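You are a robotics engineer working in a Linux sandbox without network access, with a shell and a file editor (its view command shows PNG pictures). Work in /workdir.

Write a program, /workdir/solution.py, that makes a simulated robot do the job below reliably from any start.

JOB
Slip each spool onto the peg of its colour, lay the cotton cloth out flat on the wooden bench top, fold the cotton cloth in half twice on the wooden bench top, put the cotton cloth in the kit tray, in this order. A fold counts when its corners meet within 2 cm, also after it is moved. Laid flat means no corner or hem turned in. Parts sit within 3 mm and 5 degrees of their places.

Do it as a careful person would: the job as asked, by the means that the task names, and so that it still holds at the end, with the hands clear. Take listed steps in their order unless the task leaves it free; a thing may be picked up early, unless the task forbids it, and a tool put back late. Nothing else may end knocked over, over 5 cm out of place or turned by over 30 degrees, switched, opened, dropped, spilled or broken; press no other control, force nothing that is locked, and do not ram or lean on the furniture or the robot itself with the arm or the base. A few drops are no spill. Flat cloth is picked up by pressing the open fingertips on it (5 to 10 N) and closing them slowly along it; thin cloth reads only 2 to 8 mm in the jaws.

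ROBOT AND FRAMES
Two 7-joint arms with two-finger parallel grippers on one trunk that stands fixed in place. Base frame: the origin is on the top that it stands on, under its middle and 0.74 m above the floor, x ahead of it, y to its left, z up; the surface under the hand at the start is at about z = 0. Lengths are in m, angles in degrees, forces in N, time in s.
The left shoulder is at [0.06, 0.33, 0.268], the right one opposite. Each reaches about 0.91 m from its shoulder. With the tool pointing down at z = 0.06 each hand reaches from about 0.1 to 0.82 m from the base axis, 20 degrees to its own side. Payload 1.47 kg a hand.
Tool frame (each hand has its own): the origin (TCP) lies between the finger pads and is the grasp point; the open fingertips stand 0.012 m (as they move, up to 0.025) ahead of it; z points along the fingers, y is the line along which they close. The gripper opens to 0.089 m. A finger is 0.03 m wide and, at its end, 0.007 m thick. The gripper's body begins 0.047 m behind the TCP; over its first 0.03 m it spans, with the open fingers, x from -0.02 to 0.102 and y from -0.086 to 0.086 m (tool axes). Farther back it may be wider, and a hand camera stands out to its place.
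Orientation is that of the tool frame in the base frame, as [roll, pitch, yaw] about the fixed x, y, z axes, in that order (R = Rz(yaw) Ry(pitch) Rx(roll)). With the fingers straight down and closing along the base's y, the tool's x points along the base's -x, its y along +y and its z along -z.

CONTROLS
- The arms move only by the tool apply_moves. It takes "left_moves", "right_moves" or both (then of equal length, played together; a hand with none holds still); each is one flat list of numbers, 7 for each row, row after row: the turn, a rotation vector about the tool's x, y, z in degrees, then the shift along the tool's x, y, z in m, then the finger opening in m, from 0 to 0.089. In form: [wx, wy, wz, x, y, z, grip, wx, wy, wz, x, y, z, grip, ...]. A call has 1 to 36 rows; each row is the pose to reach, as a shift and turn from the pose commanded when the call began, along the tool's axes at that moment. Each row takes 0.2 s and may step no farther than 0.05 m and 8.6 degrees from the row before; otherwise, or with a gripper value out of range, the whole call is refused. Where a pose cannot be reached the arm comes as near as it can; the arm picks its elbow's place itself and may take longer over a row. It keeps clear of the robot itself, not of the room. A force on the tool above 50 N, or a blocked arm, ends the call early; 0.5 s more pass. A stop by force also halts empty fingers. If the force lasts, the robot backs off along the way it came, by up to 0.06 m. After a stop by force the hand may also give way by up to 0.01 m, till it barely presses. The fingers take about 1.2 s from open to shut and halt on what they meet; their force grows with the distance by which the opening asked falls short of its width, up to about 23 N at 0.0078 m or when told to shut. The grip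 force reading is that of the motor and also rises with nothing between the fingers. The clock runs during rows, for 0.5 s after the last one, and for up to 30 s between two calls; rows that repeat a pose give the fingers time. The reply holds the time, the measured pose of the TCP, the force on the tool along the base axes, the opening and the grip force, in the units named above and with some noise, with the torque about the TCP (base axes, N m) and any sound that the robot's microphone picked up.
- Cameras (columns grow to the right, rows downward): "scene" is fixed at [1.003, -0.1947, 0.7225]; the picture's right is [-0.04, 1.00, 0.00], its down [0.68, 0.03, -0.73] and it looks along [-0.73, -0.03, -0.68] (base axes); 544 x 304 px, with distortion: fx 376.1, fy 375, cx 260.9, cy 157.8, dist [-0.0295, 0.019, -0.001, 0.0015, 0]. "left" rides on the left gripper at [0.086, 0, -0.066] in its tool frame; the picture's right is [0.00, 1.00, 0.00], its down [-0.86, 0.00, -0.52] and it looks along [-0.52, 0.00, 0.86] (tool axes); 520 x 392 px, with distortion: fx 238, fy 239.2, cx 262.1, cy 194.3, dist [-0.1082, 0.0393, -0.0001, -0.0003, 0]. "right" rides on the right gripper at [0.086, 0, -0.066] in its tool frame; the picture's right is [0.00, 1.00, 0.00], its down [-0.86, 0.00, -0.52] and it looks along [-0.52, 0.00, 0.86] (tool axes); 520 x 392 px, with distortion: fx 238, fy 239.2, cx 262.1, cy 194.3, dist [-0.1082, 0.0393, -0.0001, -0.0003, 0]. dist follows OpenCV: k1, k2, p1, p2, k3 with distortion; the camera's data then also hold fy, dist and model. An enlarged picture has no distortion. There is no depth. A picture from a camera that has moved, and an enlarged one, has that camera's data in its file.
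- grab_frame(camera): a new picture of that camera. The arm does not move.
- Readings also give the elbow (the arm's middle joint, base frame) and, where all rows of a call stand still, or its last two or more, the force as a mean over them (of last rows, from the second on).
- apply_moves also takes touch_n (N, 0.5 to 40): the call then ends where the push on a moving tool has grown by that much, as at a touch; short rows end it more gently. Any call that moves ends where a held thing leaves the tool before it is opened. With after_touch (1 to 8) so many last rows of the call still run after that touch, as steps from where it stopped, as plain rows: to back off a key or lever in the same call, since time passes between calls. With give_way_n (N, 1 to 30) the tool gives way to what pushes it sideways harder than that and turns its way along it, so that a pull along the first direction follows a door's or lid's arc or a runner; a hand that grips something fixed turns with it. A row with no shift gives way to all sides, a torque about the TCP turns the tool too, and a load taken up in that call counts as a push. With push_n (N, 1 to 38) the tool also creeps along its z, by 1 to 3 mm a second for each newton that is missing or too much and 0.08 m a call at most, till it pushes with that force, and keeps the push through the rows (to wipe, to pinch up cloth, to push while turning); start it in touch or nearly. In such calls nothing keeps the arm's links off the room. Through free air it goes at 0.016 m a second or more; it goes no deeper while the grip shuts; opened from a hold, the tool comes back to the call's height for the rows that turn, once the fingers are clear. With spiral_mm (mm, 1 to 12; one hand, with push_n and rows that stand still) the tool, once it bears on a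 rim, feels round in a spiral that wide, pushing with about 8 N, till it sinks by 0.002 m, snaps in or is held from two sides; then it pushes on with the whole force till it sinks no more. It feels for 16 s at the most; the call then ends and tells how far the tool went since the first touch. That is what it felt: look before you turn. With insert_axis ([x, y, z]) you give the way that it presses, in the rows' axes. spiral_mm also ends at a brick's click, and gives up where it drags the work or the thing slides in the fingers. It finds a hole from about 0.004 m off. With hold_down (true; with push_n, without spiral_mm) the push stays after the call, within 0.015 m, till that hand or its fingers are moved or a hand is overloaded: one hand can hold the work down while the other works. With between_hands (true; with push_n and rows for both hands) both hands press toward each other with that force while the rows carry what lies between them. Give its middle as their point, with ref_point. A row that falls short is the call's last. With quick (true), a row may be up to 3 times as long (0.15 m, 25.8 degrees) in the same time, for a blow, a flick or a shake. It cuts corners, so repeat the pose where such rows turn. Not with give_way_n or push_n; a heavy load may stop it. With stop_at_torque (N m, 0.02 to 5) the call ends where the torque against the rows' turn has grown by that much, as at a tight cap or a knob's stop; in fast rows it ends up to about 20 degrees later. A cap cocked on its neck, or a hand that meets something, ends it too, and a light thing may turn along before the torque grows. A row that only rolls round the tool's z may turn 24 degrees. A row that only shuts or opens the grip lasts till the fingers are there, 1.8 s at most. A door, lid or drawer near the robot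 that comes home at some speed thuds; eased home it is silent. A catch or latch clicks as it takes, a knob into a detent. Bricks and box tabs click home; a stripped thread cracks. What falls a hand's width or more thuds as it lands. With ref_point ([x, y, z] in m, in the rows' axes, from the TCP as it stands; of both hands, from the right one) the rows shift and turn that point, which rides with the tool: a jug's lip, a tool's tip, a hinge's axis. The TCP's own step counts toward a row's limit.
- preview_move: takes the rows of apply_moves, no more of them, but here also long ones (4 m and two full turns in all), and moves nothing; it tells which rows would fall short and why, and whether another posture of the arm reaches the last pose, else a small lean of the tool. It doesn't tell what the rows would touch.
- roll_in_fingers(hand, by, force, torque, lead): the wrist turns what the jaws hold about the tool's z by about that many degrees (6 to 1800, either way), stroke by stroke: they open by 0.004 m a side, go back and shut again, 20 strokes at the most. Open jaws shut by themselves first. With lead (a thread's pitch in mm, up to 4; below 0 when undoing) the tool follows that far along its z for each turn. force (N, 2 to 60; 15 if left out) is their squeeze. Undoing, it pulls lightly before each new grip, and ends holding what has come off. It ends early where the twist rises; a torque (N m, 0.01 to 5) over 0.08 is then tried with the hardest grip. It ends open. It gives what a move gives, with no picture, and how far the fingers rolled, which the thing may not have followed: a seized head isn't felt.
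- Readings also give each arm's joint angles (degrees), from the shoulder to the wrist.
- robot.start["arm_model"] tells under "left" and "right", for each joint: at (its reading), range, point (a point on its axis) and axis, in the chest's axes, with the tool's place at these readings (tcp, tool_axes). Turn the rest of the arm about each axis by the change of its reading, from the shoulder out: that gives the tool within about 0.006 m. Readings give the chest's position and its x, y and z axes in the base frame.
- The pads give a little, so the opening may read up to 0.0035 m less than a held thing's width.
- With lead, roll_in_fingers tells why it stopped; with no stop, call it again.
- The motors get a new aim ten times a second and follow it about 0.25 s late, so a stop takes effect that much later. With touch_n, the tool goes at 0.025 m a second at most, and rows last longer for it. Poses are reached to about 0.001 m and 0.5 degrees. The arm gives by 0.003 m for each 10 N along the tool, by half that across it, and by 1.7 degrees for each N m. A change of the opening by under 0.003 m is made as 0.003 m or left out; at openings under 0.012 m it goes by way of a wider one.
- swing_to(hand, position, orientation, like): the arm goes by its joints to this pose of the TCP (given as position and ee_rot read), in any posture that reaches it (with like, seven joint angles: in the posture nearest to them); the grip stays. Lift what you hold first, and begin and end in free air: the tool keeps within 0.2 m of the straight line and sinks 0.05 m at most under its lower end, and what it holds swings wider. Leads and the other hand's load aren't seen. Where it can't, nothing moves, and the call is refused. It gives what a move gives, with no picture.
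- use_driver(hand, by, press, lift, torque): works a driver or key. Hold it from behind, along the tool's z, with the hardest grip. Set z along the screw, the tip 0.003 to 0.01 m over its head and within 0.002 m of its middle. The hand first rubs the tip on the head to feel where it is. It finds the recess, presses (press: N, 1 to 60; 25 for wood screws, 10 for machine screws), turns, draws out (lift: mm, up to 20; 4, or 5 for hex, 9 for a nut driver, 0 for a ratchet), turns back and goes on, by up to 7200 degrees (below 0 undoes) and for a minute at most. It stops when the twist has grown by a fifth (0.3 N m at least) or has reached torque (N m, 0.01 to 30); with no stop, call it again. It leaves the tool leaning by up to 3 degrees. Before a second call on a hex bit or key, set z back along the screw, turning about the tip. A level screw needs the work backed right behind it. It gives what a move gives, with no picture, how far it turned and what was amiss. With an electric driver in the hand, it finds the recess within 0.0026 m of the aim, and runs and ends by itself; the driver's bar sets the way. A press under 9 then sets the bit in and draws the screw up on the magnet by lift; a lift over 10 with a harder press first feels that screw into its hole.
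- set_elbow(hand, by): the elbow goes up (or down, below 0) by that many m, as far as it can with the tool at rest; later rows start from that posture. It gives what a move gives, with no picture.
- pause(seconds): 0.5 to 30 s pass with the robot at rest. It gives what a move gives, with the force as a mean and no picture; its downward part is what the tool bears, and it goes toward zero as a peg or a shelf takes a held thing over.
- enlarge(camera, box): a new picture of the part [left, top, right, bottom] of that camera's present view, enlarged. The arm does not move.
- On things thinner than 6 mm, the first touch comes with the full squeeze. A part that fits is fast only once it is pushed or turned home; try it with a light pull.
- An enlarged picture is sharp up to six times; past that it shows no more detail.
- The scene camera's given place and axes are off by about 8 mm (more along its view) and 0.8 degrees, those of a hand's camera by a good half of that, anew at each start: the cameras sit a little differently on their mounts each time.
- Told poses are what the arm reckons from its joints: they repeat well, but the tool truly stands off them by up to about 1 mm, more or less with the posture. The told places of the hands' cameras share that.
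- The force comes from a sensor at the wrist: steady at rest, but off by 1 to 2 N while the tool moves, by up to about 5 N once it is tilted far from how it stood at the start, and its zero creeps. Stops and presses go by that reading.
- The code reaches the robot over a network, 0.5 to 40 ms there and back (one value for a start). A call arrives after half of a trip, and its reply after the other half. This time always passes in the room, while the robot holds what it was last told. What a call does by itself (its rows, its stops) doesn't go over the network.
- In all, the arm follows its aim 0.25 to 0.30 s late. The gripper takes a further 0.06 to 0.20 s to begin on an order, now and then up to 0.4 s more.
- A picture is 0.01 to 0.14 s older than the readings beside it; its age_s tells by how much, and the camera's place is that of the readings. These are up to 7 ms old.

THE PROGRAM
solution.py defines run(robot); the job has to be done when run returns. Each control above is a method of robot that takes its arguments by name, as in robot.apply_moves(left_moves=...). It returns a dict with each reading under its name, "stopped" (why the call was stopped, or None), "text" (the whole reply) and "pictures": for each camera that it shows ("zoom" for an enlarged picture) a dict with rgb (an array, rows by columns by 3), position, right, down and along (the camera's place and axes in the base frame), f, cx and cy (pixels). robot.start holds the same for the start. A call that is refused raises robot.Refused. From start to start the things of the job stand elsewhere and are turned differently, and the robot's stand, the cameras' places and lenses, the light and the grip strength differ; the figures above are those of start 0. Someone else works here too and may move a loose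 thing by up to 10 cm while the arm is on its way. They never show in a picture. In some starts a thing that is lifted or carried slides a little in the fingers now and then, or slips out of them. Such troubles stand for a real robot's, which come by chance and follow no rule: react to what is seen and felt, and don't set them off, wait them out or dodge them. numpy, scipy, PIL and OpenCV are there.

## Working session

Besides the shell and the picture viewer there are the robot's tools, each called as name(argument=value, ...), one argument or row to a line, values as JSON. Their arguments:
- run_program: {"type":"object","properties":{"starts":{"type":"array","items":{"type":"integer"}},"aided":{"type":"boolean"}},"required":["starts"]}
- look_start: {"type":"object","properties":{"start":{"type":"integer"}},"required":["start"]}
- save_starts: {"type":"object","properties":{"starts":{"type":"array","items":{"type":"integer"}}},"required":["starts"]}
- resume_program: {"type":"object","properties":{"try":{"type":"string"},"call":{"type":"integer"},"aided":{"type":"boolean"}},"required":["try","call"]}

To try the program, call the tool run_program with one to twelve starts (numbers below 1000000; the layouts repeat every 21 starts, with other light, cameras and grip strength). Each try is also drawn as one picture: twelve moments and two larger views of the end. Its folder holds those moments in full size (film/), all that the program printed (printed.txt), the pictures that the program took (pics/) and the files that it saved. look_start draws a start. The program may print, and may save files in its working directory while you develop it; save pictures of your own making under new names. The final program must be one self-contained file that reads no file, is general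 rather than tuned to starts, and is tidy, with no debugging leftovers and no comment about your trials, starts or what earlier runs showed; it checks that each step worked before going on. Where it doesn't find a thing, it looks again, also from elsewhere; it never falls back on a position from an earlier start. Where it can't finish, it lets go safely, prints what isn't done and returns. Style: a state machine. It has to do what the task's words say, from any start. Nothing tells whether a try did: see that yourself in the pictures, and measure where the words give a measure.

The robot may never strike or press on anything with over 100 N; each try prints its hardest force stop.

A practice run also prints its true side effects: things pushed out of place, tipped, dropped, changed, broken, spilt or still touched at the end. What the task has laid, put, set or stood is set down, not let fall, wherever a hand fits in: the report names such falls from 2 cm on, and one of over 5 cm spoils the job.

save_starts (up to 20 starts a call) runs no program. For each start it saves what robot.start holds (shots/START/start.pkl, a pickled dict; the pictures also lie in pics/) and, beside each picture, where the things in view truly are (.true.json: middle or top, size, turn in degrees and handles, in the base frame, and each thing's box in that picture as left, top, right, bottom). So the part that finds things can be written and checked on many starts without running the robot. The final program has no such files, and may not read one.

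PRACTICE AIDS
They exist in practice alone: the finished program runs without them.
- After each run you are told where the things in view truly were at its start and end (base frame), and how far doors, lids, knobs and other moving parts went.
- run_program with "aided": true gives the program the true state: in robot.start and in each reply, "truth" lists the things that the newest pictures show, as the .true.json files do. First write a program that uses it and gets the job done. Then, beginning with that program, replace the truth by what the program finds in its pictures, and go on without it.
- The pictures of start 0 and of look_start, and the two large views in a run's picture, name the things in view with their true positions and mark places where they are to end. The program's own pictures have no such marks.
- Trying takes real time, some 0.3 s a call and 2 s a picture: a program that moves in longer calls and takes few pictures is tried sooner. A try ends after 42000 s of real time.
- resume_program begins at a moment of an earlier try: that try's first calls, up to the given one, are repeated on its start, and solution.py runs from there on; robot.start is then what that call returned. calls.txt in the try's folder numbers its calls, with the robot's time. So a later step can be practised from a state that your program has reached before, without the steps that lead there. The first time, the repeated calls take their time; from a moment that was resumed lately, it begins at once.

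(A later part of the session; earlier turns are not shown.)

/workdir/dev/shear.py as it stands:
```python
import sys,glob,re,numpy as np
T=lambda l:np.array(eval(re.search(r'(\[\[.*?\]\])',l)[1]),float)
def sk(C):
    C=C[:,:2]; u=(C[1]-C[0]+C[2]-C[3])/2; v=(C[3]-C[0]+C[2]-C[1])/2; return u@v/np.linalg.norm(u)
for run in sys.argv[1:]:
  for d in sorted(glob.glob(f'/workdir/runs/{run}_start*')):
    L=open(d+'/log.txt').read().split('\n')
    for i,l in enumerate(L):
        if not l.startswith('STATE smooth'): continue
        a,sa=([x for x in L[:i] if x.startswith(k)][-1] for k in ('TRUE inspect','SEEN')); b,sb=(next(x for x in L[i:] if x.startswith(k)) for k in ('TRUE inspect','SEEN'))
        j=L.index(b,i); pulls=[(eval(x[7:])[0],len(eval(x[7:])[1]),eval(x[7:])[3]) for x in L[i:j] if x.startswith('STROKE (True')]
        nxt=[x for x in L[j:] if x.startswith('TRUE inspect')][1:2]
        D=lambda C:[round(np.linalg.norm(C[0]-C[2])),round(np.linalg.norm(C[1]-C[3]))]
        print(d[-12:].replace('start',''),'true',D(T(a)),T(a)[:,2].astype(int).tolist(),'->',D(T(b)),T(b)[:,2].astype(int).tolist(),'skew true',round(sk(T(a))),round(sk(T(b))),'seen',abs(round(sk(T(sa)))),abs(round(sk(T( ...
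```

run_program(
  starts=[141,63,101,134,137,147,135,136,139,142,143,144],
  aided=true,
)

```text
start 141: the program ran to its end; ended at 480 s after 255 calls; force stops 0; side effects: none; picture: runs/044_start141/film.png
truly, at the start (base frame, m): twine spool middle [0.415, 0.229, 0.027], turned -158.0 degrees; twine spool middle [0.369, 0.318, 0.027], turned -158.0 degrees; twine spool middle [0.291, 0.19, 0.027], turned -158.0 degrees; twine spool middle [0.277, 0.292, 0.027], turned -158.0 degrees; cotton cloth middle [0.278, -0.383, 0.021], its own corners [[0.177, -0.444, 0.001], [0.288, -0.44, 0.003], [0.342, -0.483, 0.012], [0.278, -0.264, 0.001]], 23% lying open; wooden bench top top [0.167, 0.13, 0.0], turned 90.0 degrees; kit tray top [0.338, 0.261, 0.006], turned 22.0 degrees; kit tray middle [0.326, 0.29, 0.025], turned 22.0 degrees
truly, at the end (base frame, m): twine spool middle [0.198, 0.376, 0.027], turned -123.0 degrees; twine spool middle [0.254, 0.398, 0.027], turned -137.0 degrees; twine spool middle [0.309, 0.42, 0.027], turned -108.0 degrees; twine spool middle [0.364, 0.441, 0.027], turned -128.0 degrees; cotton cloth middle [0.353, 0.268, 0.012], its own corners [[0.39, 0.368, 0.014], [0.403, 0.367, 0.008], [0.402, 0.366, 0.017], [0.391, 0.367, 0.013]], 23% lying open; wooden bench top top [0.167, 0.13, 0.0], turned 90.0 degrees; kit tray top [0.339, 0.261, 0.006], turned 21.0 degrees; kit tray middle [0.327, 0.29, 0.025], turned 21.0 degrees

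start 63: the program ran to its end; ended at 498 s after 260 calls; force stops 0; side effects: none; picture: runs/044_start63/film.png
truly, at the start (base frame, m): twine spool middle [0.4, 0.128, 0.027], turned -14.0 degrees; twine spool middle [0.386, 0.028, 0.027], turned -14.0 degrees; twine spool middle [0.524, 0.087, 0.027], turned -14.0 degrees; twine spool middle [0.476, -0.004, 0.027], turned -14.0 degrees; cotton cloth middle [0.205, -0.63, 0.023], its own corners [[0.118, -0.717, 0.009], [0.224, -0.697, 0.001], [0.267, -0.711, 0.032], [0.175, -0.555, 0.001]], 27% lying open; wooden bench top top [0.217, -0.12, 0.0], turned 90.0 degrees; kit tray top [0.444, 0.057, 0.006], turned 166.0 degrees; kit tray middle [0.437, 0.026, 0.025], turned 166.0 degrees
truly, at the end (base frame, m): twine spool middle [0.491, -0.123, 0.027], turned -30.0 degrees; twine spool middle [0.433, -0.108, 0.027], turned -21.0 degrees; twine spool middle [0.374, -0.094, 0.027], turned -39.0 degrees; twine spool middle [0.316, -0.079, 0.027], turned -33.0 degrees; cotton cloth middle [0.419, 0.054, 0.013], its own corners [[0.379, 0.159, 0.01], [0.388, 0.157, 0.01], [0.369, 0.155, 0.007], [0.37, 0.153, 0.01]], 24% lying open; wooden bench top top [0.217, -0.12, 0.0], turned 90.0 degrees; kit tray top [0.443, 0.053, 0.006], turned 166.0 degrees; kit tray middle [0.435, 0.023, 0.025], turned 166.0 degrees

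start 101: the program ran to its end; ended at 407 s after 213 calls; force stops 0; side effects: none; picture: runs/044_start101/film.png
truly, at the start (base frame, m): twine spool middle [0.265, 0.216, 0.027], turned 93.0 degrees; twine spool middle [0.364, 0.23, 0.027], turned 93.0 degrees; twine spool middle [0.269, 0.346, 0.027], turned 93.0 degrees; twine spool middle [0.37, 0.326, 0.027], turned 93.0 degrees; cotton cloth middle [0.297, -0.401, 0.023], its own corners [[0.195, -0.486, 0.018], [0.284, -0.458, 0.036], [0.349, -0.481, 0.003], [0.255, -0.304, 0.001]], 23% lying open; wooden bench top top [0.218, 0.13, 0.0], turned 90.0 degrees; kit tray top [0.321, 0.279, 0.006], turned -88.0 degrees; kit tray middle [0.352, 0.28, 0.025], turned -88.0 degrees
truly, at the end (base frame, m): twine spool middle [0.48, 0.376, 0.027], turned 128.0 degrees; twine spool middle [0.482, 0.316, 0.027], turned 106.0 degrees; twine spool middle [0.485, 0.255, 0.027], turned 77.0 degrees; twine spool middle [0.487, 0.196, 0.027], turned 75.0 degrees; cotton cloth middle [0.307, 0.274, 0.012], its own corners [[0.23, 0.359, 0.009], [0.214, 0.354, 0.008], [0.215, 0.353, 0.007], [0.236, 0.36, 0.01]], 24% lying open; wooden bench top top [0.218, 0.13, 0.0], turned 90.0 degrees; kit tray top [0.325, 0.279, 0.006], turned -88.0 degrees; kit tray middle [0.357, 0.281, 0.025], turned -88.0 degrees

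start 134: the program ran to its end; ended at 392 s after 205 calls; force stops 0; side effects: none; picture: runs/044_start134/film.png
truly, at the start (base frame, m): twine spool middle [0.391, 0.236, 0.027], turned 158.0 degrees; twine spool middle [0.418, 0.333, 0.027], turned 158.0 degrees; twine spool middle [0.274, 0.293, 0.027], turned 158.0 degrees; twine spool middle [0.334, 0.377, 0.027], turned 158.0 degrees; cotton cloth middle [0.264, -0.358, 0.026], its own corners [[0.221, -0.457, 0.001], [0.3, -0.385, 0.001], [0.396, -0.385, 0.001], [0.187, -0.276, 0.001]], 27% lying open; wooden bench top top [0.218, 0.18, 0.0], turned 90.0 degrees; kit tray top [0.357, 0.313, 0.006], turned -22.0 degrees; kit tray middle [0.368, 0.342, 0.025], turned -22.0 degrees
truly, at the end (base frame, m): twine spool middle [0.334, 0.495, 0.027], turned -156.0 degrees; twine spool middle [0.389, 0.472, 0.027], turned -178.0 degrees; twine spool middle [0.446, 0.45, 0.027], turned -175.0 degrees; twine spool middle [0.501, 0.428, 0.027], turned 161.0 degrees; cotton cloth middle [0.354, 0.324, 0.009], its own corners [[0.303, 0.425, 0.01], [0.308, 0.436, 0.007], [0.294, 0.429, 0.007], [0.305, 0.423, 0.009]], 27% lying open; wooden bench top top [0.218, 0.18, 0.0], turned 90.0 degrees; kit tray top [0.358, 0.314, 0.006], turned -22.0 degrees; kit tray middle [0.37, 0.343, 0.025], turned -22.0 degrees

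start 137: the program ran to its end; ended at 473 s after 237 calls; force stops 0; side effects: none; picture: runs/044_start137/film.png
truly, at the start (base frame, m): twine spool middle [0.465, 0.252, 0.027], turned 161.0 degrees; twine spool middle [0.489, 0.35, 0.027], turned 161.0 degrees; twine spool middle [0.346, 0.304, 0.027], turned 161.0 degrees; twine spool middle [0.402, 0.391, 0.027], turned 161.0 degrees; cotton cloth middle [0.314, -0.249, 0.024], its own corners [[0.254, -0.363, 0.001], [0.33, -0.295, 0.026], [0.389, -0.289, 0.011], [0.25, -0.18, 0.001]], 22% lying open; wooden bench top top [0.218, 0.23, 0.0], turned 90.0 degrees; kit tray top [0.428, 0.327, 0.006], turned -19.0 degrees; kit tray middle [0.438, 0.357, 0.025], turned -19.0 degrees
truly, at the end (base frame, m): twine spool middle [0.398, 0.511, 0.027], turned -161.0 degrees; twine spool middle [0.455, 0.49, 0.027], turned 179.0 degrees; twine spool middle [0.512, 0.47, 0.027], turned -178.0 degrees; twine spool middle [0.568, 0.449, 0.027], turned 164.0 degrees; cotton cloth middle [0.419, 0.332, 0.008], its own corners [[0.371, 0.437, 0.01], [0.364, 0.438, 0.008], [0.369, 0.437, 0.007], [0.37, 0.439, 0.01]], 26% lying open; wooden bench top top [0.218, 0.23, 0.0], turned 90.0 degrees; kit tray top [0.429, 0.33, 0.006], turned -20.0 degrees; kit tray middle [0.44, 0.36, 0.025], turned -20.0 degrees

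start 147: the program ran to its end; ended at 687 s after 360 calls; force stops 0; side effects: none; picture: runs/044_start147/film.png
truly, at the start (base frame, m): twine spool middle [0.4, 0.128, 0.027], turned -14.0 degrees; twine spool middle [0.386, 0.028, 0.027], turned -14.0 degrees; twine spool middle [0.524, 0.087, 0.027], turned -14.0 degrees; twine spool middle [0.476, -0.004, 0.027], turned -14.0 degrees; cotton cloth middle [0.206, -0.63, 0.023], its own corners [[0.118, -0.717, 0.009], [0.224, -0.697, 0.001], [0.267, -0.711, 0.032], [0.175, -0.555, 0.001]], 27% lying open; wooden bench top top [0.217, -0.12, 0.0], turned 90.0 degrees; kit tray top [0.444, 0.057, 0.006], turned 166.0 degrees; kit tray middle [0.437, 0.026, 0.025], turned 166.0 degrees
truly, at the end (base frame, m): twine spool middle [0.494, -0.12, 0.027], turned -30.0 degrees; twine spool middle [0.436, -0.107, 0.027], turned -25.0 degrees; twine spool middle [0.378, -0.093, 0.027], turned -38.0 degrees; twine spool middle [0.32, -0.078, 0.027], turned -33.0 degrees; cotton cloth middle [0.434, 0.059, 0.009], its own corners [[0.384, 0.16, 0.01], [0.372, 0.158, 0.008], [0.367, 0.16, 0.01], [0.382, 0.162, 0.008]], 26% lying open; kit tray top [0.444, 0.055, 0.006], turned 166.0 degrees; kit tray middle [0.437, 0.024, 0.025], turned 166.0 degrees

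start 135: the program ran to its end; ended at 459 s after 243 calls; force stops 0; side effects: none; picture: runs/044_start135/film.png
truly, at the start (base frame, m): twine spool middle [0.312, 0.392, 0.027], turned 31.0 degrees; twine spool middle [0.373, 0.311, 0.027], turned 31.0 degrees; twine spool middle [0.428, 0.451, 0.027], turned 31.0 degrees; twine spool middle [0.459, 0.352, 0.027], turned 31.0 degrees; cotton cloth middle [0.263, -0.359, 0.02], its own corners [[0.218, -0.48, 0.011], [0.309, -0.404, 0.001], [0.345, -0.399, 0.018], [0.201, -0.288, 0.001]], 28% lying open; wooden bench top top [0.218, 0.18, 0.0], turned 90.0 degrees; kit tray top [0.394, 0.373, 0.006], turned -149.0 degrees; kit tray middle [0.41, 0.346, 0.025], turned -149.0 degrees
truly, at the end (base frame, m): twine spool middle [0.555, 0.281, 0.027], turned 12.0 degrees; twine spool middle [0.503, 0.25, 0.027], turned 24.0 degrees; twine spool middle [0.452, 0.219, 0.027], turned -2.0 degrees; twine spool middle [0.401, 0.188, 0.027], turned 6.0 degrees; cotton cloth middle [0.384, 0.366, 0.009], its own corners [[0.272, 0.392, 0.009], [0.271, 0.398, 0.007], [0.27, 0.393, 0.007], [0.273, 0.396, 0.008]], 26% lying open; wooden bench top top [0.218, 0.18, 0.0], turned 90.0 degrees; kit tray top [0.395, 0.371, 0.006], turned -149.0 degrees; kit tray middle [0.412, 0.344, 0.025], turned -149.0 degrees

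start 136: the program ran to its end; ended at 412 s after 227 calls; force stops 0; side effects: none; picture: runs/044_start136/film.png
truly, at the start (base frame, m): twine spool middle [0.357, 0.366, 0.027], turned -21.0 degrees; twine spool middle [0.331, 0.269, 0.027], turned -21.0 degrees; twine spool middle [0.475, 0.311, 0.027], turned -21.0 degrees; twine spool middle [0.416, 0.226, 0.027], turned -21.0 degrees; cotton cloth middle [0.227, -0.374, 0.025], its own corners [[0.157, -0.471, 0.001], [0.246, -0.443, 0.018], [0.344, -0.434, 0.002], [0.171, -0.297, 0.001]], 24% lying open; wooden bench top top [0.218, 0.13, 0.0], turned 90.0 degrees; kit tray top [0.392, 0.29, 0.006], turned 159.0 degrees; kit tray middle [0.381, 0.261, 0.025], turned 159.0 degrees
truly, at the end (base frame, m): twine spool middle [0.422, 0.105, 0.027], turned -58.0 degrees; twine spool middle [0.366, 0.125, 0.027], turned -41.0 degrees; twine spool middle [0.309, 0.146, 0.027], turned -53.0 degrees; twine spool middle [0.253, 0.167, 0.027], turned -45.0 degrees; cotton cloth middle [0.379, 0.295, 0.008], its own corners [[0.322, 0.394, 0.013], [0.324, 0.397, 0.01], [0.32, 0.397, 0.01], [0.323, 0.4, 0.007]], 26% lying open; wooden bench top top [0.218, 0.13, 0.0], turned 90.0 degrees; kit tray top [0.393, 0.285, 0.006], turned 160.0 degrees; kit tray middle [0.382, 0.255, 0.025], turned 160.0 degrees

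start 139: the program ran to its end; ended at 390 s after 203 calls; force stops 0; side effects: none; picture: runs/044_start139/film.png
truly, at the start (base frame, m): twine spool middle [0.283, 0.325, 0.027], turned 45.0 degrees; twine spool middle [0.361, 0.262, 0.027], turned 45.0 degrees; twine spool middle [0.382, 0.41, 0.027], turned 45.0 degrees; twine spool middle [0.435, 0.322, 0.027], turned 45.0 degrees; cotton cloth middle [0.273, -0.382, 0.024], its own corners [[0.189, -0.459, 0.008], [0.281, -0.423, 0.001], [0.37, -0.452, 0.028], [0.225, -0.333, 0.001]], 25% lying open; wooden bench top top [0.218, 0.18, 0.0], turned 90.0 degrees; kit tray top [0.367, 0.326, 0.006], turned -135.0 degrees; kit tray middle [0.389, 0.304, 0.025], turned -135.0 degrees
truly, at the end (base frame, m): twine spool middle [0.542, 0.278, 0.027], turned 40.0 degrees; twine spool middle [0.501, 0.235, 0.027], turned 46.0 degrees; twine spool middle [0.458, 0.192, 0.027], turned 12.0 degrees; twine spool middle [0.416, 0.15, 0.027], turned 19.0 degrees; cotton cloth middle [0.355, 0.327, 0.009], its own corners [[0.345, 0.444, 0.009], [0.345, 0.445, 0.01], [0.337, 0.446, 0.007], [0.339, 0.447, 0.008]], 26% lying open; wooden bench top top [0.218, 0.18, 0.0], turned 90.0 degrees; kit tray top [0.367, 0.326, 0.006], turned -135.0 degrees; kit tray middle [0.389, 0.304, 0.025], turned -135.0 degrees

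start 142: the program ran to its end; ended at 382 s after 195 calls; force stops 0; side effects: none; picture: runs/044_start142/film.png
truly, at the start (base frame, m): twine spool middle [0.522, 0.371, 0.027], turned -109.0 degrees; twine spool middle [0.424, 0.394, 0.027], turned -109.0 degrees; twine spool middle [0.469, 0.251, 0.027], turned -109.0 degrees; twine spool middle [0.383, 0.308, 0.027], turned -109.0 degrees; cotton cloth middle [0.28, -0.369, 0.024], its own corners [[0.223, -0.485, 0.004], [0.303, -0.405, 0.005], [0.37, -0.405, 0.027], [0.203, -0.293, 0.001]], 26% lying open; wooden bench top top [0.218, 0.18, 0.0], turned 90.0 degrees; kit tray top [0.447, 0.333, 0.006], turned 71.0 degrees; kit tray middle [0.417, 0.344, 0.025], turned 71.0 degrees
truly, at the end (base frame, m): twine spool middle [0.27, 0.299, 0.027], turned -122.0 degrees; twine spool middle [0.289, 0.355, 0.027], turned -113.0 degrees; twine spool middle [0.31, 0.412, 0.027], turned -81.0 degrees; twine spool middle [0.329, 0.469, 0.027], turned -77.0 degrees; cotton cloth middle [0.446, 0.337, 0.008], its own corners [[0.397, 0.441, 0.009], [0.388, 0.444, 0.008], [0.393, 0.442, 0.007], [0.396, 0.441, 0.009]], 26% lying open; wooden bench top top [0.218, 0.18, 0.0], turned 90.0 degrees; kit tray top [0.449, 0.332, 0.006], turned 71.0 degrees; kit tray middle [0.419, 0.342, 0.025], turned 71.0 degrees

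start 143: the program ran to its end; ended at 807 s after 413 calls; force stops 0; side effects: none; picture: runs/044_start143/film.png
truly, at the start (base frame, m): twine spool middle [0.265, 0.216, 0.027], turned 93.0 degrees; twine spool middle [0.364, 0.23, 0.027], turned 93.0 degrees; twine spool middle [0.269, 0.346, 0.027], turned 93.0 degrees; twine spool middle [0.37, 0.326, 0.027], turned 93.0 degrees; cotton cloth middle [0.297, -0.401, 0.023], its own corners [[0.195, -0.486, 0.018], [0.284, -0.458, 0.036], [0.349, -0.481, 0.003], [0.255, -0.304, 0.001]], 23% lying open; wooden bench top top [0.218, 0.13, 0.0], turned 90.0 degrees; kit tray top [0.321, 0.279, 0.006], turned -88.0 degrees; kit tray middle [0.352, 0.28, 0.025], turned -88.0 degrees
truly, at the end (base frame, m): twine spool middle [0.476, 0.374, 0.027], turned 127.0 degrees; twine spool middle [0.479, 0.314, 0.027], turned 104.0 degrees; twine spool middle [0.481, 0.254, 0.027], turned 99.0 degrees; twine spool middle [0.483, 0.194, 0.027], turned 76.0 degrees; cotton cloth middle [0.3, 0.278, 0.011], its own corners [[0.231, 0.358, 0.018], [0.227, 0.359, 0.017], [0.227, 0.357, 0.016], [0.232, 0.359, 0.018]], 23% lying open; wooden bench top top [0.218, 0.13, 0.0], turned 90.0 degrees; kit tray top [0.321, 0.278, 0.006], turned -88.0 degrees; kit tray middle [0.353, 0.279, 0.025], turned -88.0 degrees

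start 144: the program ran to its end; ended at 370 s after 194 calls; force stops 0; side effects: none; picture: runs/044_start144/film.png
truly, at the start (base frame, m): twine spool middle [0.365, 0.255, 0.027], turned 91.0 degrees; twine spool middle [0.465, 0.266, 0.027], turned 91.0 degrees; twine spool middle [0.373, 0.385, 0.027], turned 91.0 degrees; twine spool middle [0.473, 0.361, 0.027], turned 91.0 degrees; cotton cloth middle [0.3, -0.35, 0.021], its own corners [[0.192, -0.432, 0.012], [0.308, -0.413, 0.025], [0.425, -0.452, 0.001], [0.263, -0.254, 0.001]], 30% lying open; wooden bench top top [0.218, 0.18, 0.0], turned 90.0 degrees; kit tray top [0.423, 0.315, 0.006], turned -89.0 degrees; kit tray middle [0.454, 0.316, 0.025], turned -89.0 degrees
truly, at the end (base frame, m): twine spool middle [0.58, 0.406, 0.027], turned 113.0 degrees; twine spool middle [0.581, 0.346, 0.027], turned 103.0 degrees; twine spool middle [0.582, 0.286, 0.027], turned 76.0 degrees; twine spool middle [0.582, 0.226, 0.027], turned 76.0 degrees; cotton cloth middle [0.409, 0.319, 0.009], its own corners [[0.327, 0.4, 0.008], [0.321, 0.398, 0.008], [0.323, 0.4, 0.007], [0.324, 0.397, 0.009]], 25% lying open; wooden bench top top [0.218, 0.18, 0.0], turned 90.0 degrees; kit tray top [0.423, 0.315, 0.006], turned -89.0 degrees; kit tray middle [0.454, 0.315, 0.025], turned -89.0 degrees
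```

```bash
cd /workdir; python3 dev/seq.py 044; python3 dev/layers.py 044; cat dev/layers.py
```

```text
63 M M [83:0.27] d(0.56) [95:0.48] L0(#1:1.3 H0.20,207) [116:0.51] L180(#0:2.0 H0.32,304) [132:0.75] h [145:0.99] sm [170:0.99] F1 [186:0.52/11] b [193:0.5/14] F2 !<a corner is doubled up between the fingers> [210:0.49/14] F2 [228:0.25/22] R [238:0.26/20] b [245:0.27/20] STOW [259:0.24/19] FIN t 495.8 real 841 

101 M M [76:0.23] d(0.0) [90:0.47] L0(#0:1.9 H0.27,310) [111:0.67] h [124:1.0] sm [141:1.0] F1 [157:0.51/6] b [164:0.51/12] F2 [182:0.26/16] R [191:0.26/13] b [198:0.27/13] STOW [213:0.24/23] FIN t 406.4 real 726 

134 M M [72:0.27] L0(#0:2.5 H0.27,292) [91:0.64] L180(#0:3.4 H0.30,304) [105:0.74] h [116:1.0] sm [137:1.0] F1 [149:0.52/20] b [156:0.53/20] F2 [174:0.27/12] R [183:0.25/19] b [190:0.27/19] STOW [204:0.27/16] FIN t 389.5 real 711 

135 M M [72:0.28] d(0.0) [86:0.48] L180(#0:2.1 H0.31,313) [106:0.72] h [119:0.95] L0(#0:4.0 H0.31,330) [137:0.82] h [150:1.0] sm [171:1.0] F1 [187:0.5/11] b [194:0.5/11] F2 [212:0.27/6] R [221:0.26/5] b [228:0.25/14] STOW [242:0.26/6] FIN t 457.4 real 787 

136 M M [76:0.24] !<the arm fell short> [99:0.65] L0(#1:2.4 H0.29,339) [121:0.76] h [134:0.99] sm [155:0.99] F1 [171:0.51/8] b [178:0.5/10] F2 [196:0.25/13] R [205:0.27/9] b [212:0.25/19] STOW [226:0.26/9] FIN t 409.4 real 716 

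137 M M [70:0.22] d(0.03) [84:0.43] L0(#2:1.3 H0.24,262) [103:0.51] L180(#0:1.9 H0.31,248) [122:0.67] L180(#0:3.2 H0.30,328) [136:0.76] h [147:0.99] sm [164:1.0] F1 [180:0.51/6] b [187:0.53/11] F2 [206:0.26/12] R [215:0.26/11] b [222:0.25/14] STOW [236:0.26/7] FIN t 470.8 real 869 

139 M M [73:0.25] d(0.03) [87:0.46] L180(#0:2.0 H0.32,339) [105:0.71] h [118:1.0] sm [135:1.0] F1 [151:0.5/5] b [158:0.49/12] F2 [176:0.24/13] R [185:0.26/11] b [192:0.25/12] STOW [202:0.26/9] FIN t 387.4 real 689 

141 M M [75:0.23] L0(#0:0.9 H0.24,279) [96:0.46] L180(#0:2.5 H0.23,335) [116:0.45] L180(#0:3.2 H0.28,319) [136:0.65] h [149:1.0] h [162:1.0] sm [179:1.0] F1 [195:0.52/11] b [203:0.5/16] F2 [221:0.25/17] R [231:0.26/14] b [238:0.26/15] STOW [254:0.23/14] FIN t 477.7 real 907 

142 M M [74:0.26] L0(#0:1.9 H0.30,294) [93:0.71] h [106:0.98] sm [123:1.0] F1 [139:0.51/5] b [146:0.49/6] F2 [164:0.25/10] R [173:0.25/10] b [180:0.26/9] STOW [194:0.26/10] FIN t 380.3 real 661 

143 M !<stopped in row 7 (left hand): the held thing > M M M M [103:0.23] d(0.0) [117:0.49] L180(#0:2.4 H0.30,265) [137:0.56] L0(#0:2.5 H0.31,209) [156:0.46] L180(#0:2.1 H0.27,273) [175:0.49] L180(#0:2.4 H0.29,238) [194:0.44] L0(fresh0:2.8 H0.09,310) [221:0.4] L180(#0:2.3 H0.25,259) [240:0.56] L0(#0:1.9 H0.21,290) [259:0.49] L0(#0:1.7 H0.18,303) [277:0.45] L0(fresh0:2.2 H0.25,241) [296:0.53] L180(#0:1.9 H0.29,300) [315:0.78] h [328:0.98] sm [345:1.0] F1 [357:0.51/2] b [364:0.49/4] F2 [382:0.24/13] R [391:0.26/11] b [398:0.26/10] STOW [413:0.23/6] FIN t 806.9 real 1736 

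144 M M [74:0.3] L0(#0:2.4 H0.27,344) [92:0.76] h [105:0.99] sm [122:1.0] F1 [138:0.49/12] b [145:0.52/20] F2 [163:0.27/8] R [172:0.26/4] b [179:0.25/6] STOW [193:0.25/6] FIN t 368.7 real 655 

147 M M [80:0.27] d(0.57) [92:0.45] !<no safe path> [118:0.25] L0(fresh1:1.6 H0.18,305) [136:0.48] !<no safe path> [154:0.49] L0(fresh1:1.6 H0.17,263) [173:0.42] L180(#0:2.2 H0.29,323) [192:0.73] h [205:0.99] sm [230:0.99] L0(#1:0.5 H0.30,329) [248:0.82] h [261:1.0] sm [285:1.0] F1 [301:0.52/13] b [308:0.5/13] F2 [326:0.25/18] R [336:0.26/17] b [343:0.27/17] STOW [359:0.26/17] FIN t 684.6 real 1310 

044_101 ord3012 d=-3,0 F2 [3,13,15] top19 (rccw) R [4,13,12] b [4,13,12] S 23
044_134 ord0321 d=7,1 F2 [-1,11,11] top19 (rccw) R [-1,10,-6] b [-1,10,-5] S 16
044_135 ord0321 d=5,3 F2 [-2,1,2] top18 (rccw) R [-3,1,-3] b [-1,3,0] S 6
044_136 ord0123 d=2,2 F2 [-2,1,1] top14 (rccw) R [-2,1,-3] b [2,5,2] S 6
044_137 ord3012 d=1,2 F2 [-1,4,3] top16 (rccw) R [-1,4,1] b [-1,4,3] S 7
044_139 ord1032 d=0,-2 F2 [-1,4,5] top15 (rccw) R [-1,4,3] b [-1,3,6] S 8
044_141 ord3012 d=-3,-3 F2 [3,11,12] top19 (rccw) R [3,10,8] b [3,10,10] S 13
044_142 ord3012 d=1,2 F2 [-1,8,7] top18 (rccw) R [-1,9,5] b [0,8,6] S 9
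044_143 ord3012 d=1,-1 F2 [0,8,12] top19 (rccw) R [-1,8,9] b [0,8,9] S 5
044_144 ord3012 d=1,-2 F2 [-2,2,4] top17 (rccw) R [-1,2,1] b [-1,2,3] S 6
044_147 ord0321 d=3,-1 F2 [1,15,15] top18 (rccw) R [1,15,7] b [1,15,8] S 17
044_63 ord1032 d=-10,-10 F2 [8,10,21] top22 (rccw) R [8,9,18] b [7,9,19] S 19
import sys,glob,re,numpy as np
T=lambda l:np.array(eval(re.search(r'(\[\[.*?\]\])',l)[1]))
for run in sys.argv[1:]:
  for d in sorted(glob.glob(f'/workdir/runs/{run}_start*')):
    L=open(d+'/log.txt').read().split('\n'); last=''; out=[]; order=None; flat=None
    for i,l in enumerate(L):
        if l.startswith('STATE') and l.split()[1]!='inspect':
            last=l.split()[1]
            if last=='turn_round':
                mv=[x for x in L[i:i+14] if x.startswith('  [')]; k=next((k for k,x in enumerate(mv) if 'push_n' in x),None)
                if k is not None:
                    h=mv[k].split()[2]; ys=[eval(re.search(r' j=(\[.*?\])',x)[1])[6] for x in mv[k-1:k+3] if x.split()[2]==h]
                    out.append(f"({h}{'ccw' if (ys[-1]-ys[0])*(1 if h=='l' else -1)>0 else 'cw'})")
        if l.startswith('PINCH (') and last=='fold_once':
            P,w=eval(l[6:]); a,b=(np.array(P[h][0]) for h in ('left','right')); u=(a-b)/np.linalg.norm(a-b); n=np.array([-u[1],u[0]])
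            top=(flat[:,:2]-(a+b)/2)@n>0; rear=(flat[:,:2]-(a+b)/2)@u>0
            f=lambda t,r:int(np.flatnonzero((top==t)&(rear==r))[0]); order=[f(0,1),f(1,1),f(1,0),f(0,0)]; out=[f'ord{"".join(map(str,order))}']
        if l.startswith('TRUE inspect'):
            C=T(l)
            if l[12]=='0': flat=C
            elif l[12]=='1' and last=='fold_once': c=C[order]; out.append(f"d={c[1,0]-c[0,0]},{c[2,0]-c[3,0]}")
            elif l[12]=='2':
                c=C[order]; s=-1 if last=='fold_twice' else 1
                if last=='stow':
                    q=c[:,:2]; out.append(f"S {max(np.linalg.norm(a-b) for a in q for b in q):.0f}")
                else: out.append(f"{dict(fold_twice='F2',turn_round='R',bring_out='b')[last] if last!='pat' else ''} {(s*(c[1:,0]-c[0,0])).tolist()}".replace(', ',',')+(f" top{float(l.split('top')[1].split()[0])*1000:.0f}" if last=='fold_twice' else ''))
    print(d.split('/')[-1].replace('start',''),' '.join(out))
```

```bash
cd /workdir && python3 dev/shear.py 044; python3 dev/f2.py 044; grep -h TROUBLE runs/044_*/log.txt
```

```text
044_101 true [503, 500] [1, 6, 1, 1] -> [503, 501] [1, 5, 1, 1] skew true 3 2 seen 1 0 [(2, 0), (2, 3)]  [2, 6, 1, 0  [2, 4, 0, 0]) -> fold_once
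044_134 true [506, 482] [1, 1, 5, 17] -> [505, 498] [1, 1, 3, 17] skew true 17 5 seen 4 2 [(2, 0), (2, 6)]  [1, 4, 10, 1  [1, 2, 2, 1]) -> fold_once
044_135 true [501, 499] [1, 1, 1, 10] -> [501, 501] [1, 1, 1, 9] skew true 2 0 seen 2 0 [(2, 0), (2, 3)]  [2, 5, 1, 3  [2, 4, 1, 4]) -> fold_once
044_136 true [501, 480] [1, 1, 1, 13] -> [502, 502] [1, 1, 1, 8] skew true 15 0 seen 9 2 [(2, 0), (2, 11)]  [9, 4, 2, 5  [2, 2, 1, 4]) -> fold_once
044_137 true [501, 493] [1, 6, 1, 1] -> [500, 504] [1, 5, 1, 1] skew true 6 -2 seen 6 1 [(2, 0), (2, 8)]  [4, 4, 2, 0  [4, 4, 1, 0]) -> fold_once
044_139 true [503, 500] [1, 1, 2, 3] -> [502, 503] [1, 1, 1, 4] skew true 2 -1 seen 3 1 [(2, 0), (2, 4)]  [4, 4, 0, 0  [3, 4, 1, 0]) -> fold_once
044_141 true [501, 491] [1, 10, 6, 1] -> [501, 494] [1, 10, 4, 1] skew true 7 5 seen 0 1 [(2, 0), (2, 3)]  [1, 5, 1, 6  [1, 5, 1, 4]) -> fold_once
044_142 true [500, 494] [1, 2, 1, 1] -> [500, 506] [1, 2, 1, 1] skew true 4 -4 seen 9 3 [(2, 0), (2, 10)]  [7, 2, 0, 1  [5, 0, 1, 1]) -> fold_once
044_143 true [500, 485] [7, 1, 1, 1] -> [499, 500] [6, 1, 1, 1] skew true 11 -1 seen 12 0 [(2, 0), (2, 12)]  [4, 5, 3, 4  [1, 3, 3, 3]) -> fold_once
044_144 true [508, 493] [1, 13, 1, 1] -> [506, 504] [1, 11, 1, 1] skew true 11 1 seen 8 1 [(2, 0), (2, 9)]  [1, 1, 1, 1  [0, 1, 0, 1]) -> fold_once
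044_147 true [504, 484] [7, 1, 4, 8] -> [504, 483] [6, 1, 3, 8] skew true 14 15 seen 16 17 [(2, 0), (1, 0), (1, 0)]  [5, 2, 1, 0  [5, 3, 1, 0]) -> spread
044_147 true [505, 494] [2, 1, 1, 8] -> [499, 501] [2, 1, 3, 8] skew true 7 -2 seen 8 3 [(1, 0), (1, 0), (2, 10)]  [2, 4, 1, 3  [1, 3, 3, 1]) -> fold_once
/044_63 true [506, 487] [1, 1, 1, 5] -> [507, 489] [1, 1, 1, 5] skew true 13 13 seen 14 14 [(2, 0), (1, 0), (1, 0)]  [3, 7, 2, 1  [3, 6, 3, 0]) -> fold_once
044_101 r rear pre 2,-1 k82 2,-1 post 2,-1 drag -4.0 | front assumed 25 true 26,25 z [5, -7] clamped 25,26 w [19, 23] | landed 1,-7 post -11,-13 err -12.5
044_134 r rear pre 0,6 k82 0,6 post 0,1 drag -4.0 | front assumed 26 true 27,25 z [-2, -6] clamped 27,25 w [26, 26] | landed 0,-3 post -11,-11 err -11.5
044_135 r rear pre 1,5 k82 0,4 post 0,2 drag 2.0 | front assumed 25 true 25,22 z [-1, -4] clamped 25,22 w [23, 23] | landed 6,5 post -1,-2 err -2.5
044_136 r rear pre 0,2 k82 0,2 post 0,2 drag -1.0 | front assumed 26 true 22,16 z [-5, -13] clamped 24,18 w [20, 20] | landed 6,4 post -1,-1 err -2.0
044_137 r rear pre -1,0 k82 10,11 post 10,11 drag 10.0 | front assumed 26 true 25,22 z [5, -5] clamped 24,23 w [19, 19] | landed 18,13 post 6,7 err -4.0
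044_139 r rear pre -2,-2 k82 2,1 post 2,1 drag 3.0 | front assumed 26 true 24,24 z [3, -9] clamped 24,26 w [20, 20] | landed 11,3 post -3,-4 err -5.0
044_141 r rear pre 3,0 k82 2,-1 post 2,-1 drag -3.0 | front assumed 26 true 25,22 z [4, -11] clamped 26,27 w [23, 23] | landed 3,-4 post -9,-10 err -10.0
044_142 r rear pre -1,0 k82 0,1 post 0,1 drag -1.0 | front assumed 24 true 27,25 z [-1, -4] clamped 26,25 w [23, 23] | landed 2,-2 post -8,-7 err -8.0
044_143 r rear pre 4,5 k82 2,3 post 1,1 drag -4.0 | front assumed 25 true 28,26 z [-1, 2] clamped 27,25 w [25, 25] | landed -7,2 post -11,-7 err -10.0
044_144 r rear pre 0,1 k82 1,2 post 0,2 drag 1.0 | front assumed 25 true 23,24 z [13, -7] clamped 25,25 w [25, 22] | landed 5,-1 post -2,-4 err -4.0
044_147 r rear pre 4,7 k82 2,4 post 1,0 drag -4.0 | front assumed 22 true 27,26 z [-1, -3] clamped 25,25 w [23, 23] | landed -2,-5 post -14,-14 err -14.5
044_63 r rear pre 0,9 k82 2,10 post 1,9 drag -1.0 | front assumed 29 true 22,28 z [5, -8] clamped 22,30 w [28, 23] | landed 13,-4 post -1,-12 err -11.5
TROUBLE the arm fell short ['spread:1992', 'spread:1484', '<genexpr>:1484', 'g:2143', 'lay_by:1538', '_carry3:2179', '_carry2:2169', 'carry:1366', 'go:349'] arms(22, 14)11
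TROUBLE stopped in row 7 (left hand): the held thing left the tool; the commanded pose is now the measured one ['mount_spools:1953', 'mount:1194', 'deliver:1207', 'go:349'] lwall-5
TROUBLE no safe path ['spread:1992', 'spread:1484', '<genexpr>:1484', 'g:2143', 'lay_by:1546', '_carry3:2179', '_carry2:2169', 'carry:1366', 'go:347', 'move:319'] arms(23, 23)-10
TROUBLE no safe path ['spread:1992', 'spread:1484', '<genexpr>:1484', 'g:2143', 'lay_by:1538', '_carry3:2179', '_carry2:2169', 'carry:1366', 'go:347', 'move:319'] IKl[401,-357,34][68,-15,0,125,0,65,0]
TROUBLE a corner is doubled up between the fingers ['fold_twice:2009', 'second:1831', 'g:2143', 'clamp:1741'] l23spool-1
```

```bash
cd /workdir && python3 dev/f2.py 043 041; python3 dev/layers.py 043 041; cat dev/f2.py; cat dev/land.py; cat dev/vis.py
```

```text
043_126 r rear pre -1,14 k82 -1,13 post -1,10 drag 3.0 | front assumed 23 true 24,16 z [4, 3] clamped 24,15 w [19, 19] | landed 2,5 post -5,2 err -6.0
043_127 r rear pre -3,9 k82 -3,9 post -3,6 drag 6.6 | front assumed 24 true 25,16 z [-1, -1] clamped 25,15 w [22, 19] | landed 13,14 post 4,10 err 5.5
043_128 r rear pre 3,-2 k82 4,-1 post 4,-1 drag 3.4 | front assumed 32 true 13,27 z [13, -10] clamped 16,30 w [23, 20] | landed 24,5 post 16,4 err 8.5
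043_131 r rear pre 0,8 k82 0,8 post -1,5 drag 3.5 | front assumed 24 true 27,22 z [-2, -6] clamped 26,23 w [23, 19] | landed 5,3 post -1,-1 err -3.0
043_132 r rear pre -1,8 k82 -1,6 post -6,-5 drag 5.0 | front assumed 26 true 25,18 z [4, 1] clamped 24,16 w [21, 23] | landed 12,14 post -3,3 err 5.5
043_133 r rear pre -2,5 k82 10,18 post 10,18 drag 12.3 | front assumed 26 true 20,23 z [2, -7] clamped 19,25 w [23, 19] | landed 23,10 post 14,8 err -3.0
043_134 r rear pre 3,13 k82 3,13 post 3,11 drag 7.5 | front assumed 26 true 28,19 z [0, -1] clamped 27,19 w [26, 28] | landed 12,14 post 3,10 err -0.5
043_137 r rear pre 5,-4 k82 5,-4 post 5,-4 drag 5.0 | front assumed 30 true 13,23 z [13, -6] clamped 14,24 w [16, 19] | landed 25,10 post 17,9 err 12.5
043_138 r rear pre 5,-2 k82 4,-3 post 4,-3 drag 10.2 | front assumed 25 true 21,26 z [10, -8] clamped 21,27 w [23, 20] | landed 18,6 post 8,1 err 4.0
043_140 r rear pre -1,-6 k82 2,-2 post 2,-2 drag 3.7 | front assumed 27 true 19,24 z [3, -7] clamped 18,25 w [23, 23] | landed 15,2 post 5,-1 err 2.0
043_150 r rear pre 3,2 k82 3,2 post 2,1 drag 1.1 | front assumed 23 true 23,23 z [-9, 12] clamped 25,24 w [23, 19] | landed 0,7 post -1,1 err -1.5
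041_105 r rear pre 2,-1 k82 2,-2 post 1,-3 drag -5.0 | front assumed 27 true 23,26 z [-3, -6] clamped 24,27 w [21, 28] | landed 4,-6 post -4,-7 err -4.5
041_106 r rear pre 4,-5 k82 4,-4 post 4,-4 drag 6.5 | front assumed 24 true 17,23 z [10, -4] clamped 17,23 w [19, 19] | landed 22,10 post 11,7 err 9.0
041_107 r rear pre -1,5 k82 9,16 post 9,16 drag 14.7 | front assumed 27 true 17,24 z [6, -8] clamped 16,25 w [25, 20] | landed 32,16 post 22,14 err 5.5
041_108 r rear pre -1,4 k82 2,8 post 2,8 drag 5.0 | front assumed 26 true 21,25 z [5, -8] clamped 22,27 w [23, 23] | landed 18,6 post 8,2 err 0.0
041_110 r rear pre 1,5 k82 1,4 post 0,4 drag 3.0 | front assumed 25 true 27,19 z [-5, -5] clamped 27,20 w [19, 19] | landed 7,9 post -1,4 err -0.5
041_111 r rear pre 0,7 k82 0,7 post 0,6 drag 8.5 | front assumed 26 true 28,18 z [1, -8] clamped 27,19 w [20, 20] | landed 14,16 post 7,13 err 7.0
041_112 r rear pre -2,-3 k82 4,3 post 4,3 drag 8.6 | front assumed 25 true 25,17 z [2, -15] clamped 24,24 w [23, 23] | landed 16,11 post 7,8 err 4.0
041_113 r rear pre -2,5 k82 -2,5 post -3,2 drag 5.1 | front assumed 29 true 27,19 z [-1, -1] clamped 27,18 w [25, 19] | landed 14,17 post 4,8 err 6.5
041_115 r rear pre 4,-2 k82 11,5 post 11,5 drag 6.8 | front assumed 26 true 21,26 z [4, -7] clamped 20,27 w [23, 20] | landed 21,8 post 9,4 err -1.5
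041_115 r rear pre 3,1 k82 4,2 post 3,1 drag 3.1 | front assumed 25 true 19,17 z [-11, -14] clamped 24,25 w [20, 20] | landed 12,5 post 1,0 err -1.5
041_117 r rear pre 0,6 k82 1,7 post 1,7 drag 5.4 | front assumed 24 true 22,24 z [8, -7] clamped 22,26 w [23, 23] | landed 16,5 post 5,1 err -1.0
041_124 r rear pre 6,-3 k82 8,-1 post 8,-1 drag 7.0 | front assumed 27 true 20,25 z [5, -7] clamped 20,26 w [23, 20] | landed 21,9 post 11,6 err 5.0
041_272 r rear pre 4,-2 k82 5,-1 post 5,-1 drag 5.1 | front assumed 26 true 20,25 z [11, -4] clamped 21,25 w [23, 20] | landed 17,6 post 8,5 err 4.5
043_126 ord0321 d=14,8 F2 [-11,4,-3] top29 (rccw) R [-12,4,-7] b [-10,6,-5] S 12
043_127 ord2301 d=12,10 F2 [-9,-7,-13] top20 (rccw) R [-8,-7,-17] b [-7,-5,-14] S 14 S 15
043_128 ord1032 d=-6,-19 F2 [5,-12,0] top19 (rccw) R [5,-12,-3] b [4,-10,-2] S 11
043_131 ord0321 d=9,4 F2 [-6,0,0] top16 (rccw) R [-5,-1,-5] b [-3,2,-2] S 7
043_132 ord0123 d=9,7 F2 [-1,-3,-9] top20 (rccw) R [-1,-3,-10] b [1,-1,-8] S 9 S 8 S 6
043_133 ord3012 d=-8,-6 F2 [8,4,10] top20 (rccw) R [7,3,7] b [7,3,7] S 11
043_134 ord0321 d=10,8 F2 [-8,0,-7] top28 (rccw) R [-8,-1,-19] b [-7,1,-17] S 195
043_137 ord3012 d=-10,-12 F2 [9,-12,-4] top26 (rccw) R [8,-14,-12] b [7,-13,-11] S 25
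043_138 ord3012 d=-8,-7 F2 [7,-4,3] top15 (rccw) R [7,-4,0] b [8,-1,2] S 11
043_140 ord3012 d=-5,-7 F2 [4,-3,3] top18 (rccw) R [4,-3,1] b [4,-3,2] S 4
043_141 
043_150 ord3012 d=-1,-3 F2 [1,1,3] top17 (rccw) R [1,1,2] b [2,5,5] S 6
041_105 ord3012 d=-4,-2 F2 [4,5,8] top17 (rccw) R [4,4,6] b [5,5,6] S 7  [-5,-5,-6]
041_106 ord3012 d=-9,-6 F2 [8,-7,-3] top17 (rccw) R [9,-7,-6] b [9,-8,-7] S 12  [-2,10,9]
041_107 ord3012 d=-6,-9 F2 [7,-6,2] top20 (rccw) R [7,-6,-1] b [7,-6,-1] S 12  [-1,14,20]
041_108 ord3012 d=-6,-6 F2 [6,0,6] top17 (rccw) R [5,0,3] b [6,2,6] S 9  [-7,-5,-8]
041_110 ord2301 d=4,9 F2 [-4,1,-4] top19 (rccw) R [-4,1,-6] b [0,5,-2] S 10  [2,-2,3]
041_111 ord0123 d=7,8 F2 [-6,-7,-13] top16 (rccw) R [-5,-7,-15] b [-2,-4,-11] S 9  [7,5,8]
041_112 ord1032 d=-1,0 F2 [1,-3,-4] top16 (rccw) R [1,-4,-8] b [1,-3,-5] S 6  [-1,2,5]
041_113 ord2301 d=7,8 F2 [-5,-7,-11] top18 (rccw) R [-5,-7,-15] b [-4,-4,-12] S 9  [2,7,9]
041_115 ord3210 d=-2,-2 F2 [2,2,3] top15 (rccw) R [2,1,0] b [10,13,13] S 11  [-4,-9,-7]
041_117 ord3012 d=-7,-4 F2 [6,2,6] top15 (rccw) R [6,3,5] b [5,1,5] S 8  [-8,-5,-6]
041_124 ord3012 d=-8,-7 F2 [9,-3,2] top16 (rccw) R [9,-3,-1] b [8,-3,-1] S 8  [-1,7,1]
041_272 ord3012 d=-6,-6 F2 [6,-3,0] top19 (rccw) R [6,-3,-2] b [6,-2,-2] S 7  [-1,6,4]
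import sys,glob,re,numpy as np
T=lambda l:np.array(eval(re.search(r'(\[\[.*?\]\])',l)[1]))
for run in sys.argv[1:]:
  for d in sorted(glob.glob(f'/workdir/runs/{run}_start*')):
    L=open(d+'/log.txt').read().split('\n')
    front=next((float(l.split()[1])*1000 for l in L if l.startswith('FRONT')),None)
    for i,l in enumerate(L):
        if not l.startswith('DRAGGED'): continue
        seen,drag=eval('('+l[8:].replace('] ','],')+')')
        pre=T([x for x in L[:i] if x.startswith('TRUE inspect')][-1]); cl=[x for x in L[:i] if x.startswith('TRUE clamp')]
        c=eval([x for x in L[:i] if x.startswith('CLAMP (True')][-1][6:])
        k82=T(L[i+1]); post=T(next(x for x in L[i:] if x.startswith('TRUE inspect')))
        ld=next((x for x in L[i:i+12] if x.startswith('TRUE landed')),None)
        o=np.argsort(pre[:,0]); r=sorted(o[:2],key=lambda i:post[i,2]); f=sorted(o[2:],key=lambda i:post[i,2])
        side='right' if abs(c[1]['right'][1]-pre[f,1].mean())<50 else 'left'
        g=lambda C,ix,ref:','.join(str(int(round(C[k,0]-ref))) for k in ix)
        print(d.split('/')[-1].replace('start',''),side[0],'rear pre',g(pre,r,seen[0]),'k82',g(k82,r,seen[0]),'post',g(post,r,seen[0]),'drag',drag,'| front assumed',round(c[1][side][0]-front),'true',g(pre,f,front),'z',[int(pre[k,2]) for k in f],'clamped',g(T(cl[-1]),f,front) if cl else '', 'w',[int(w*1e4) for w,_ in c[2]],'| landed',g(T(ld),f,seen[0]) if ld else '','post',g(post,f,seen[0]),'err',round(post[f,0].mean()-post[r,0].mean(),1))
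from vis import *
import re
T=lambda l:np.array(eval(re.search(r'(\[\[.*?\]\])',l)[1]))
E=[]
for run in sys.argv[1:]:
  for d in dirs(run):
    L=open(d+'/log.txt').read().split('\n')
    for i,l in enumerate(L):
        if not l.startswith('DRAGGED'): continue
        seen,drag=eval('('+l[8:].replace('] ','],')+')'); seen=np.array(seen)/1000
        k=int(L[i+1].split()[3]); f=glob.glob(f'{d}/k{k:03d}_fold_twice_right.pkl')
        if not f: continue
        v=load(f[0]); C=T(L[i+1]); r=C[np.argsort(C[:,2])[:2]]; out=[]
        for z,th in ((0.003,0.25),(0.0,0.25),(0.0,0.4)):
            chart=Chart(seen+[0.008,0.02],[0.022,0.012],0.001); rgb=v.sample(chart.points,z)[0]
            cov=(np.log(rgb[...,2]/rgb[...,0])>th).mean(0)>0.4
            out.append(round(chart.points[0,cov.argmax(),0]*1000-r[:,0].min(),1))
        E.append(out+[drag-(r[:,0].min()-seen[0]*1000),seen[0]*1000-T([x for x in L[:i] if x.startswith('TRUE inspect')][-1])[:,0].min()])
        print(d.split('/')[-1],np.round(E[-1],1),'step',np.ptp(r[:,0]),(v.position-[*seen,0]).round(3),(v.fix[:3]*1000).round() if hasattr(v,'fix') else '')
E=np.array(E); print(E.mean(0),E.std(0))
import pickle,glob,sys,os,numpy as np,cv2,time,json
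ns={}
exec(''.join(open(f).read() for f in sorted(glob.glob('/workdir/src/*.py'))),ns); globals().update(ns)
np.set_printoptions(precision=3,suppress=True,linewidth=200)
def load(f,fix=None):
    d=pickle.load(open(f,'rb')); h=d.get('cam') or ('left' if 'left' in f[-10:] else 'right' if 'right' in f[-10:] else 'scene')
    w=wood_colour(d['pic']['rgb']); w=d.get('wood',np.array([205.,171,140])) if w is None else w
    if fix is None: fix=d.get('fix',np.zeros(6))
    v=View(d['pic'],Rotation.from_euler('xyz',d['r'][h+'_ee_rot'],degrees=True).as_matrix() if h!='scene' else np.eye(3),w,fix); v.truth=d['truth']; v.r=d['r']; v.name=f; v.hand=h; return v
def dirs(run): return sorted(glob.glob(f'/workdir/runs/{run}_start*'),key=lambda d:int(d.split('start')[-1]))
def show(rgb): return np.ascontiguousarray(np.clip(rgb*[205,171,140],0,255).astype(np.uint8))
def montage(ims,cols,scale=1.0,path='/workdir/dev/v.png'):
    ims=[cv2.resize(np.clip(i,0,255).astype(np.uint8),None,fx=scale,fy=scale,interpolation=cv2.INTER_AREA) for i in ims]
    H=max(i.shape[0] for i in ims); W=max(i.shape[1] for i in ims)
    ims=[cv2.copyMakeBorder(i if i.ndim==3 else np.dstack([i]*3),0,H-i.shape[0],0,W-i.shape[1],0,0) for i in ims]
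    while len(ims)%cols: ims.append(ims[0]*0)
    cv2.imwrite(path,np.vstack([np.hstack(ims[i:i+cols]) for i in range(0,len(ims),cols)])[...,::-1])
if os.path.exists('/workdir/dev/v.png'): os.remove('/workdir/dev/v.png')
```

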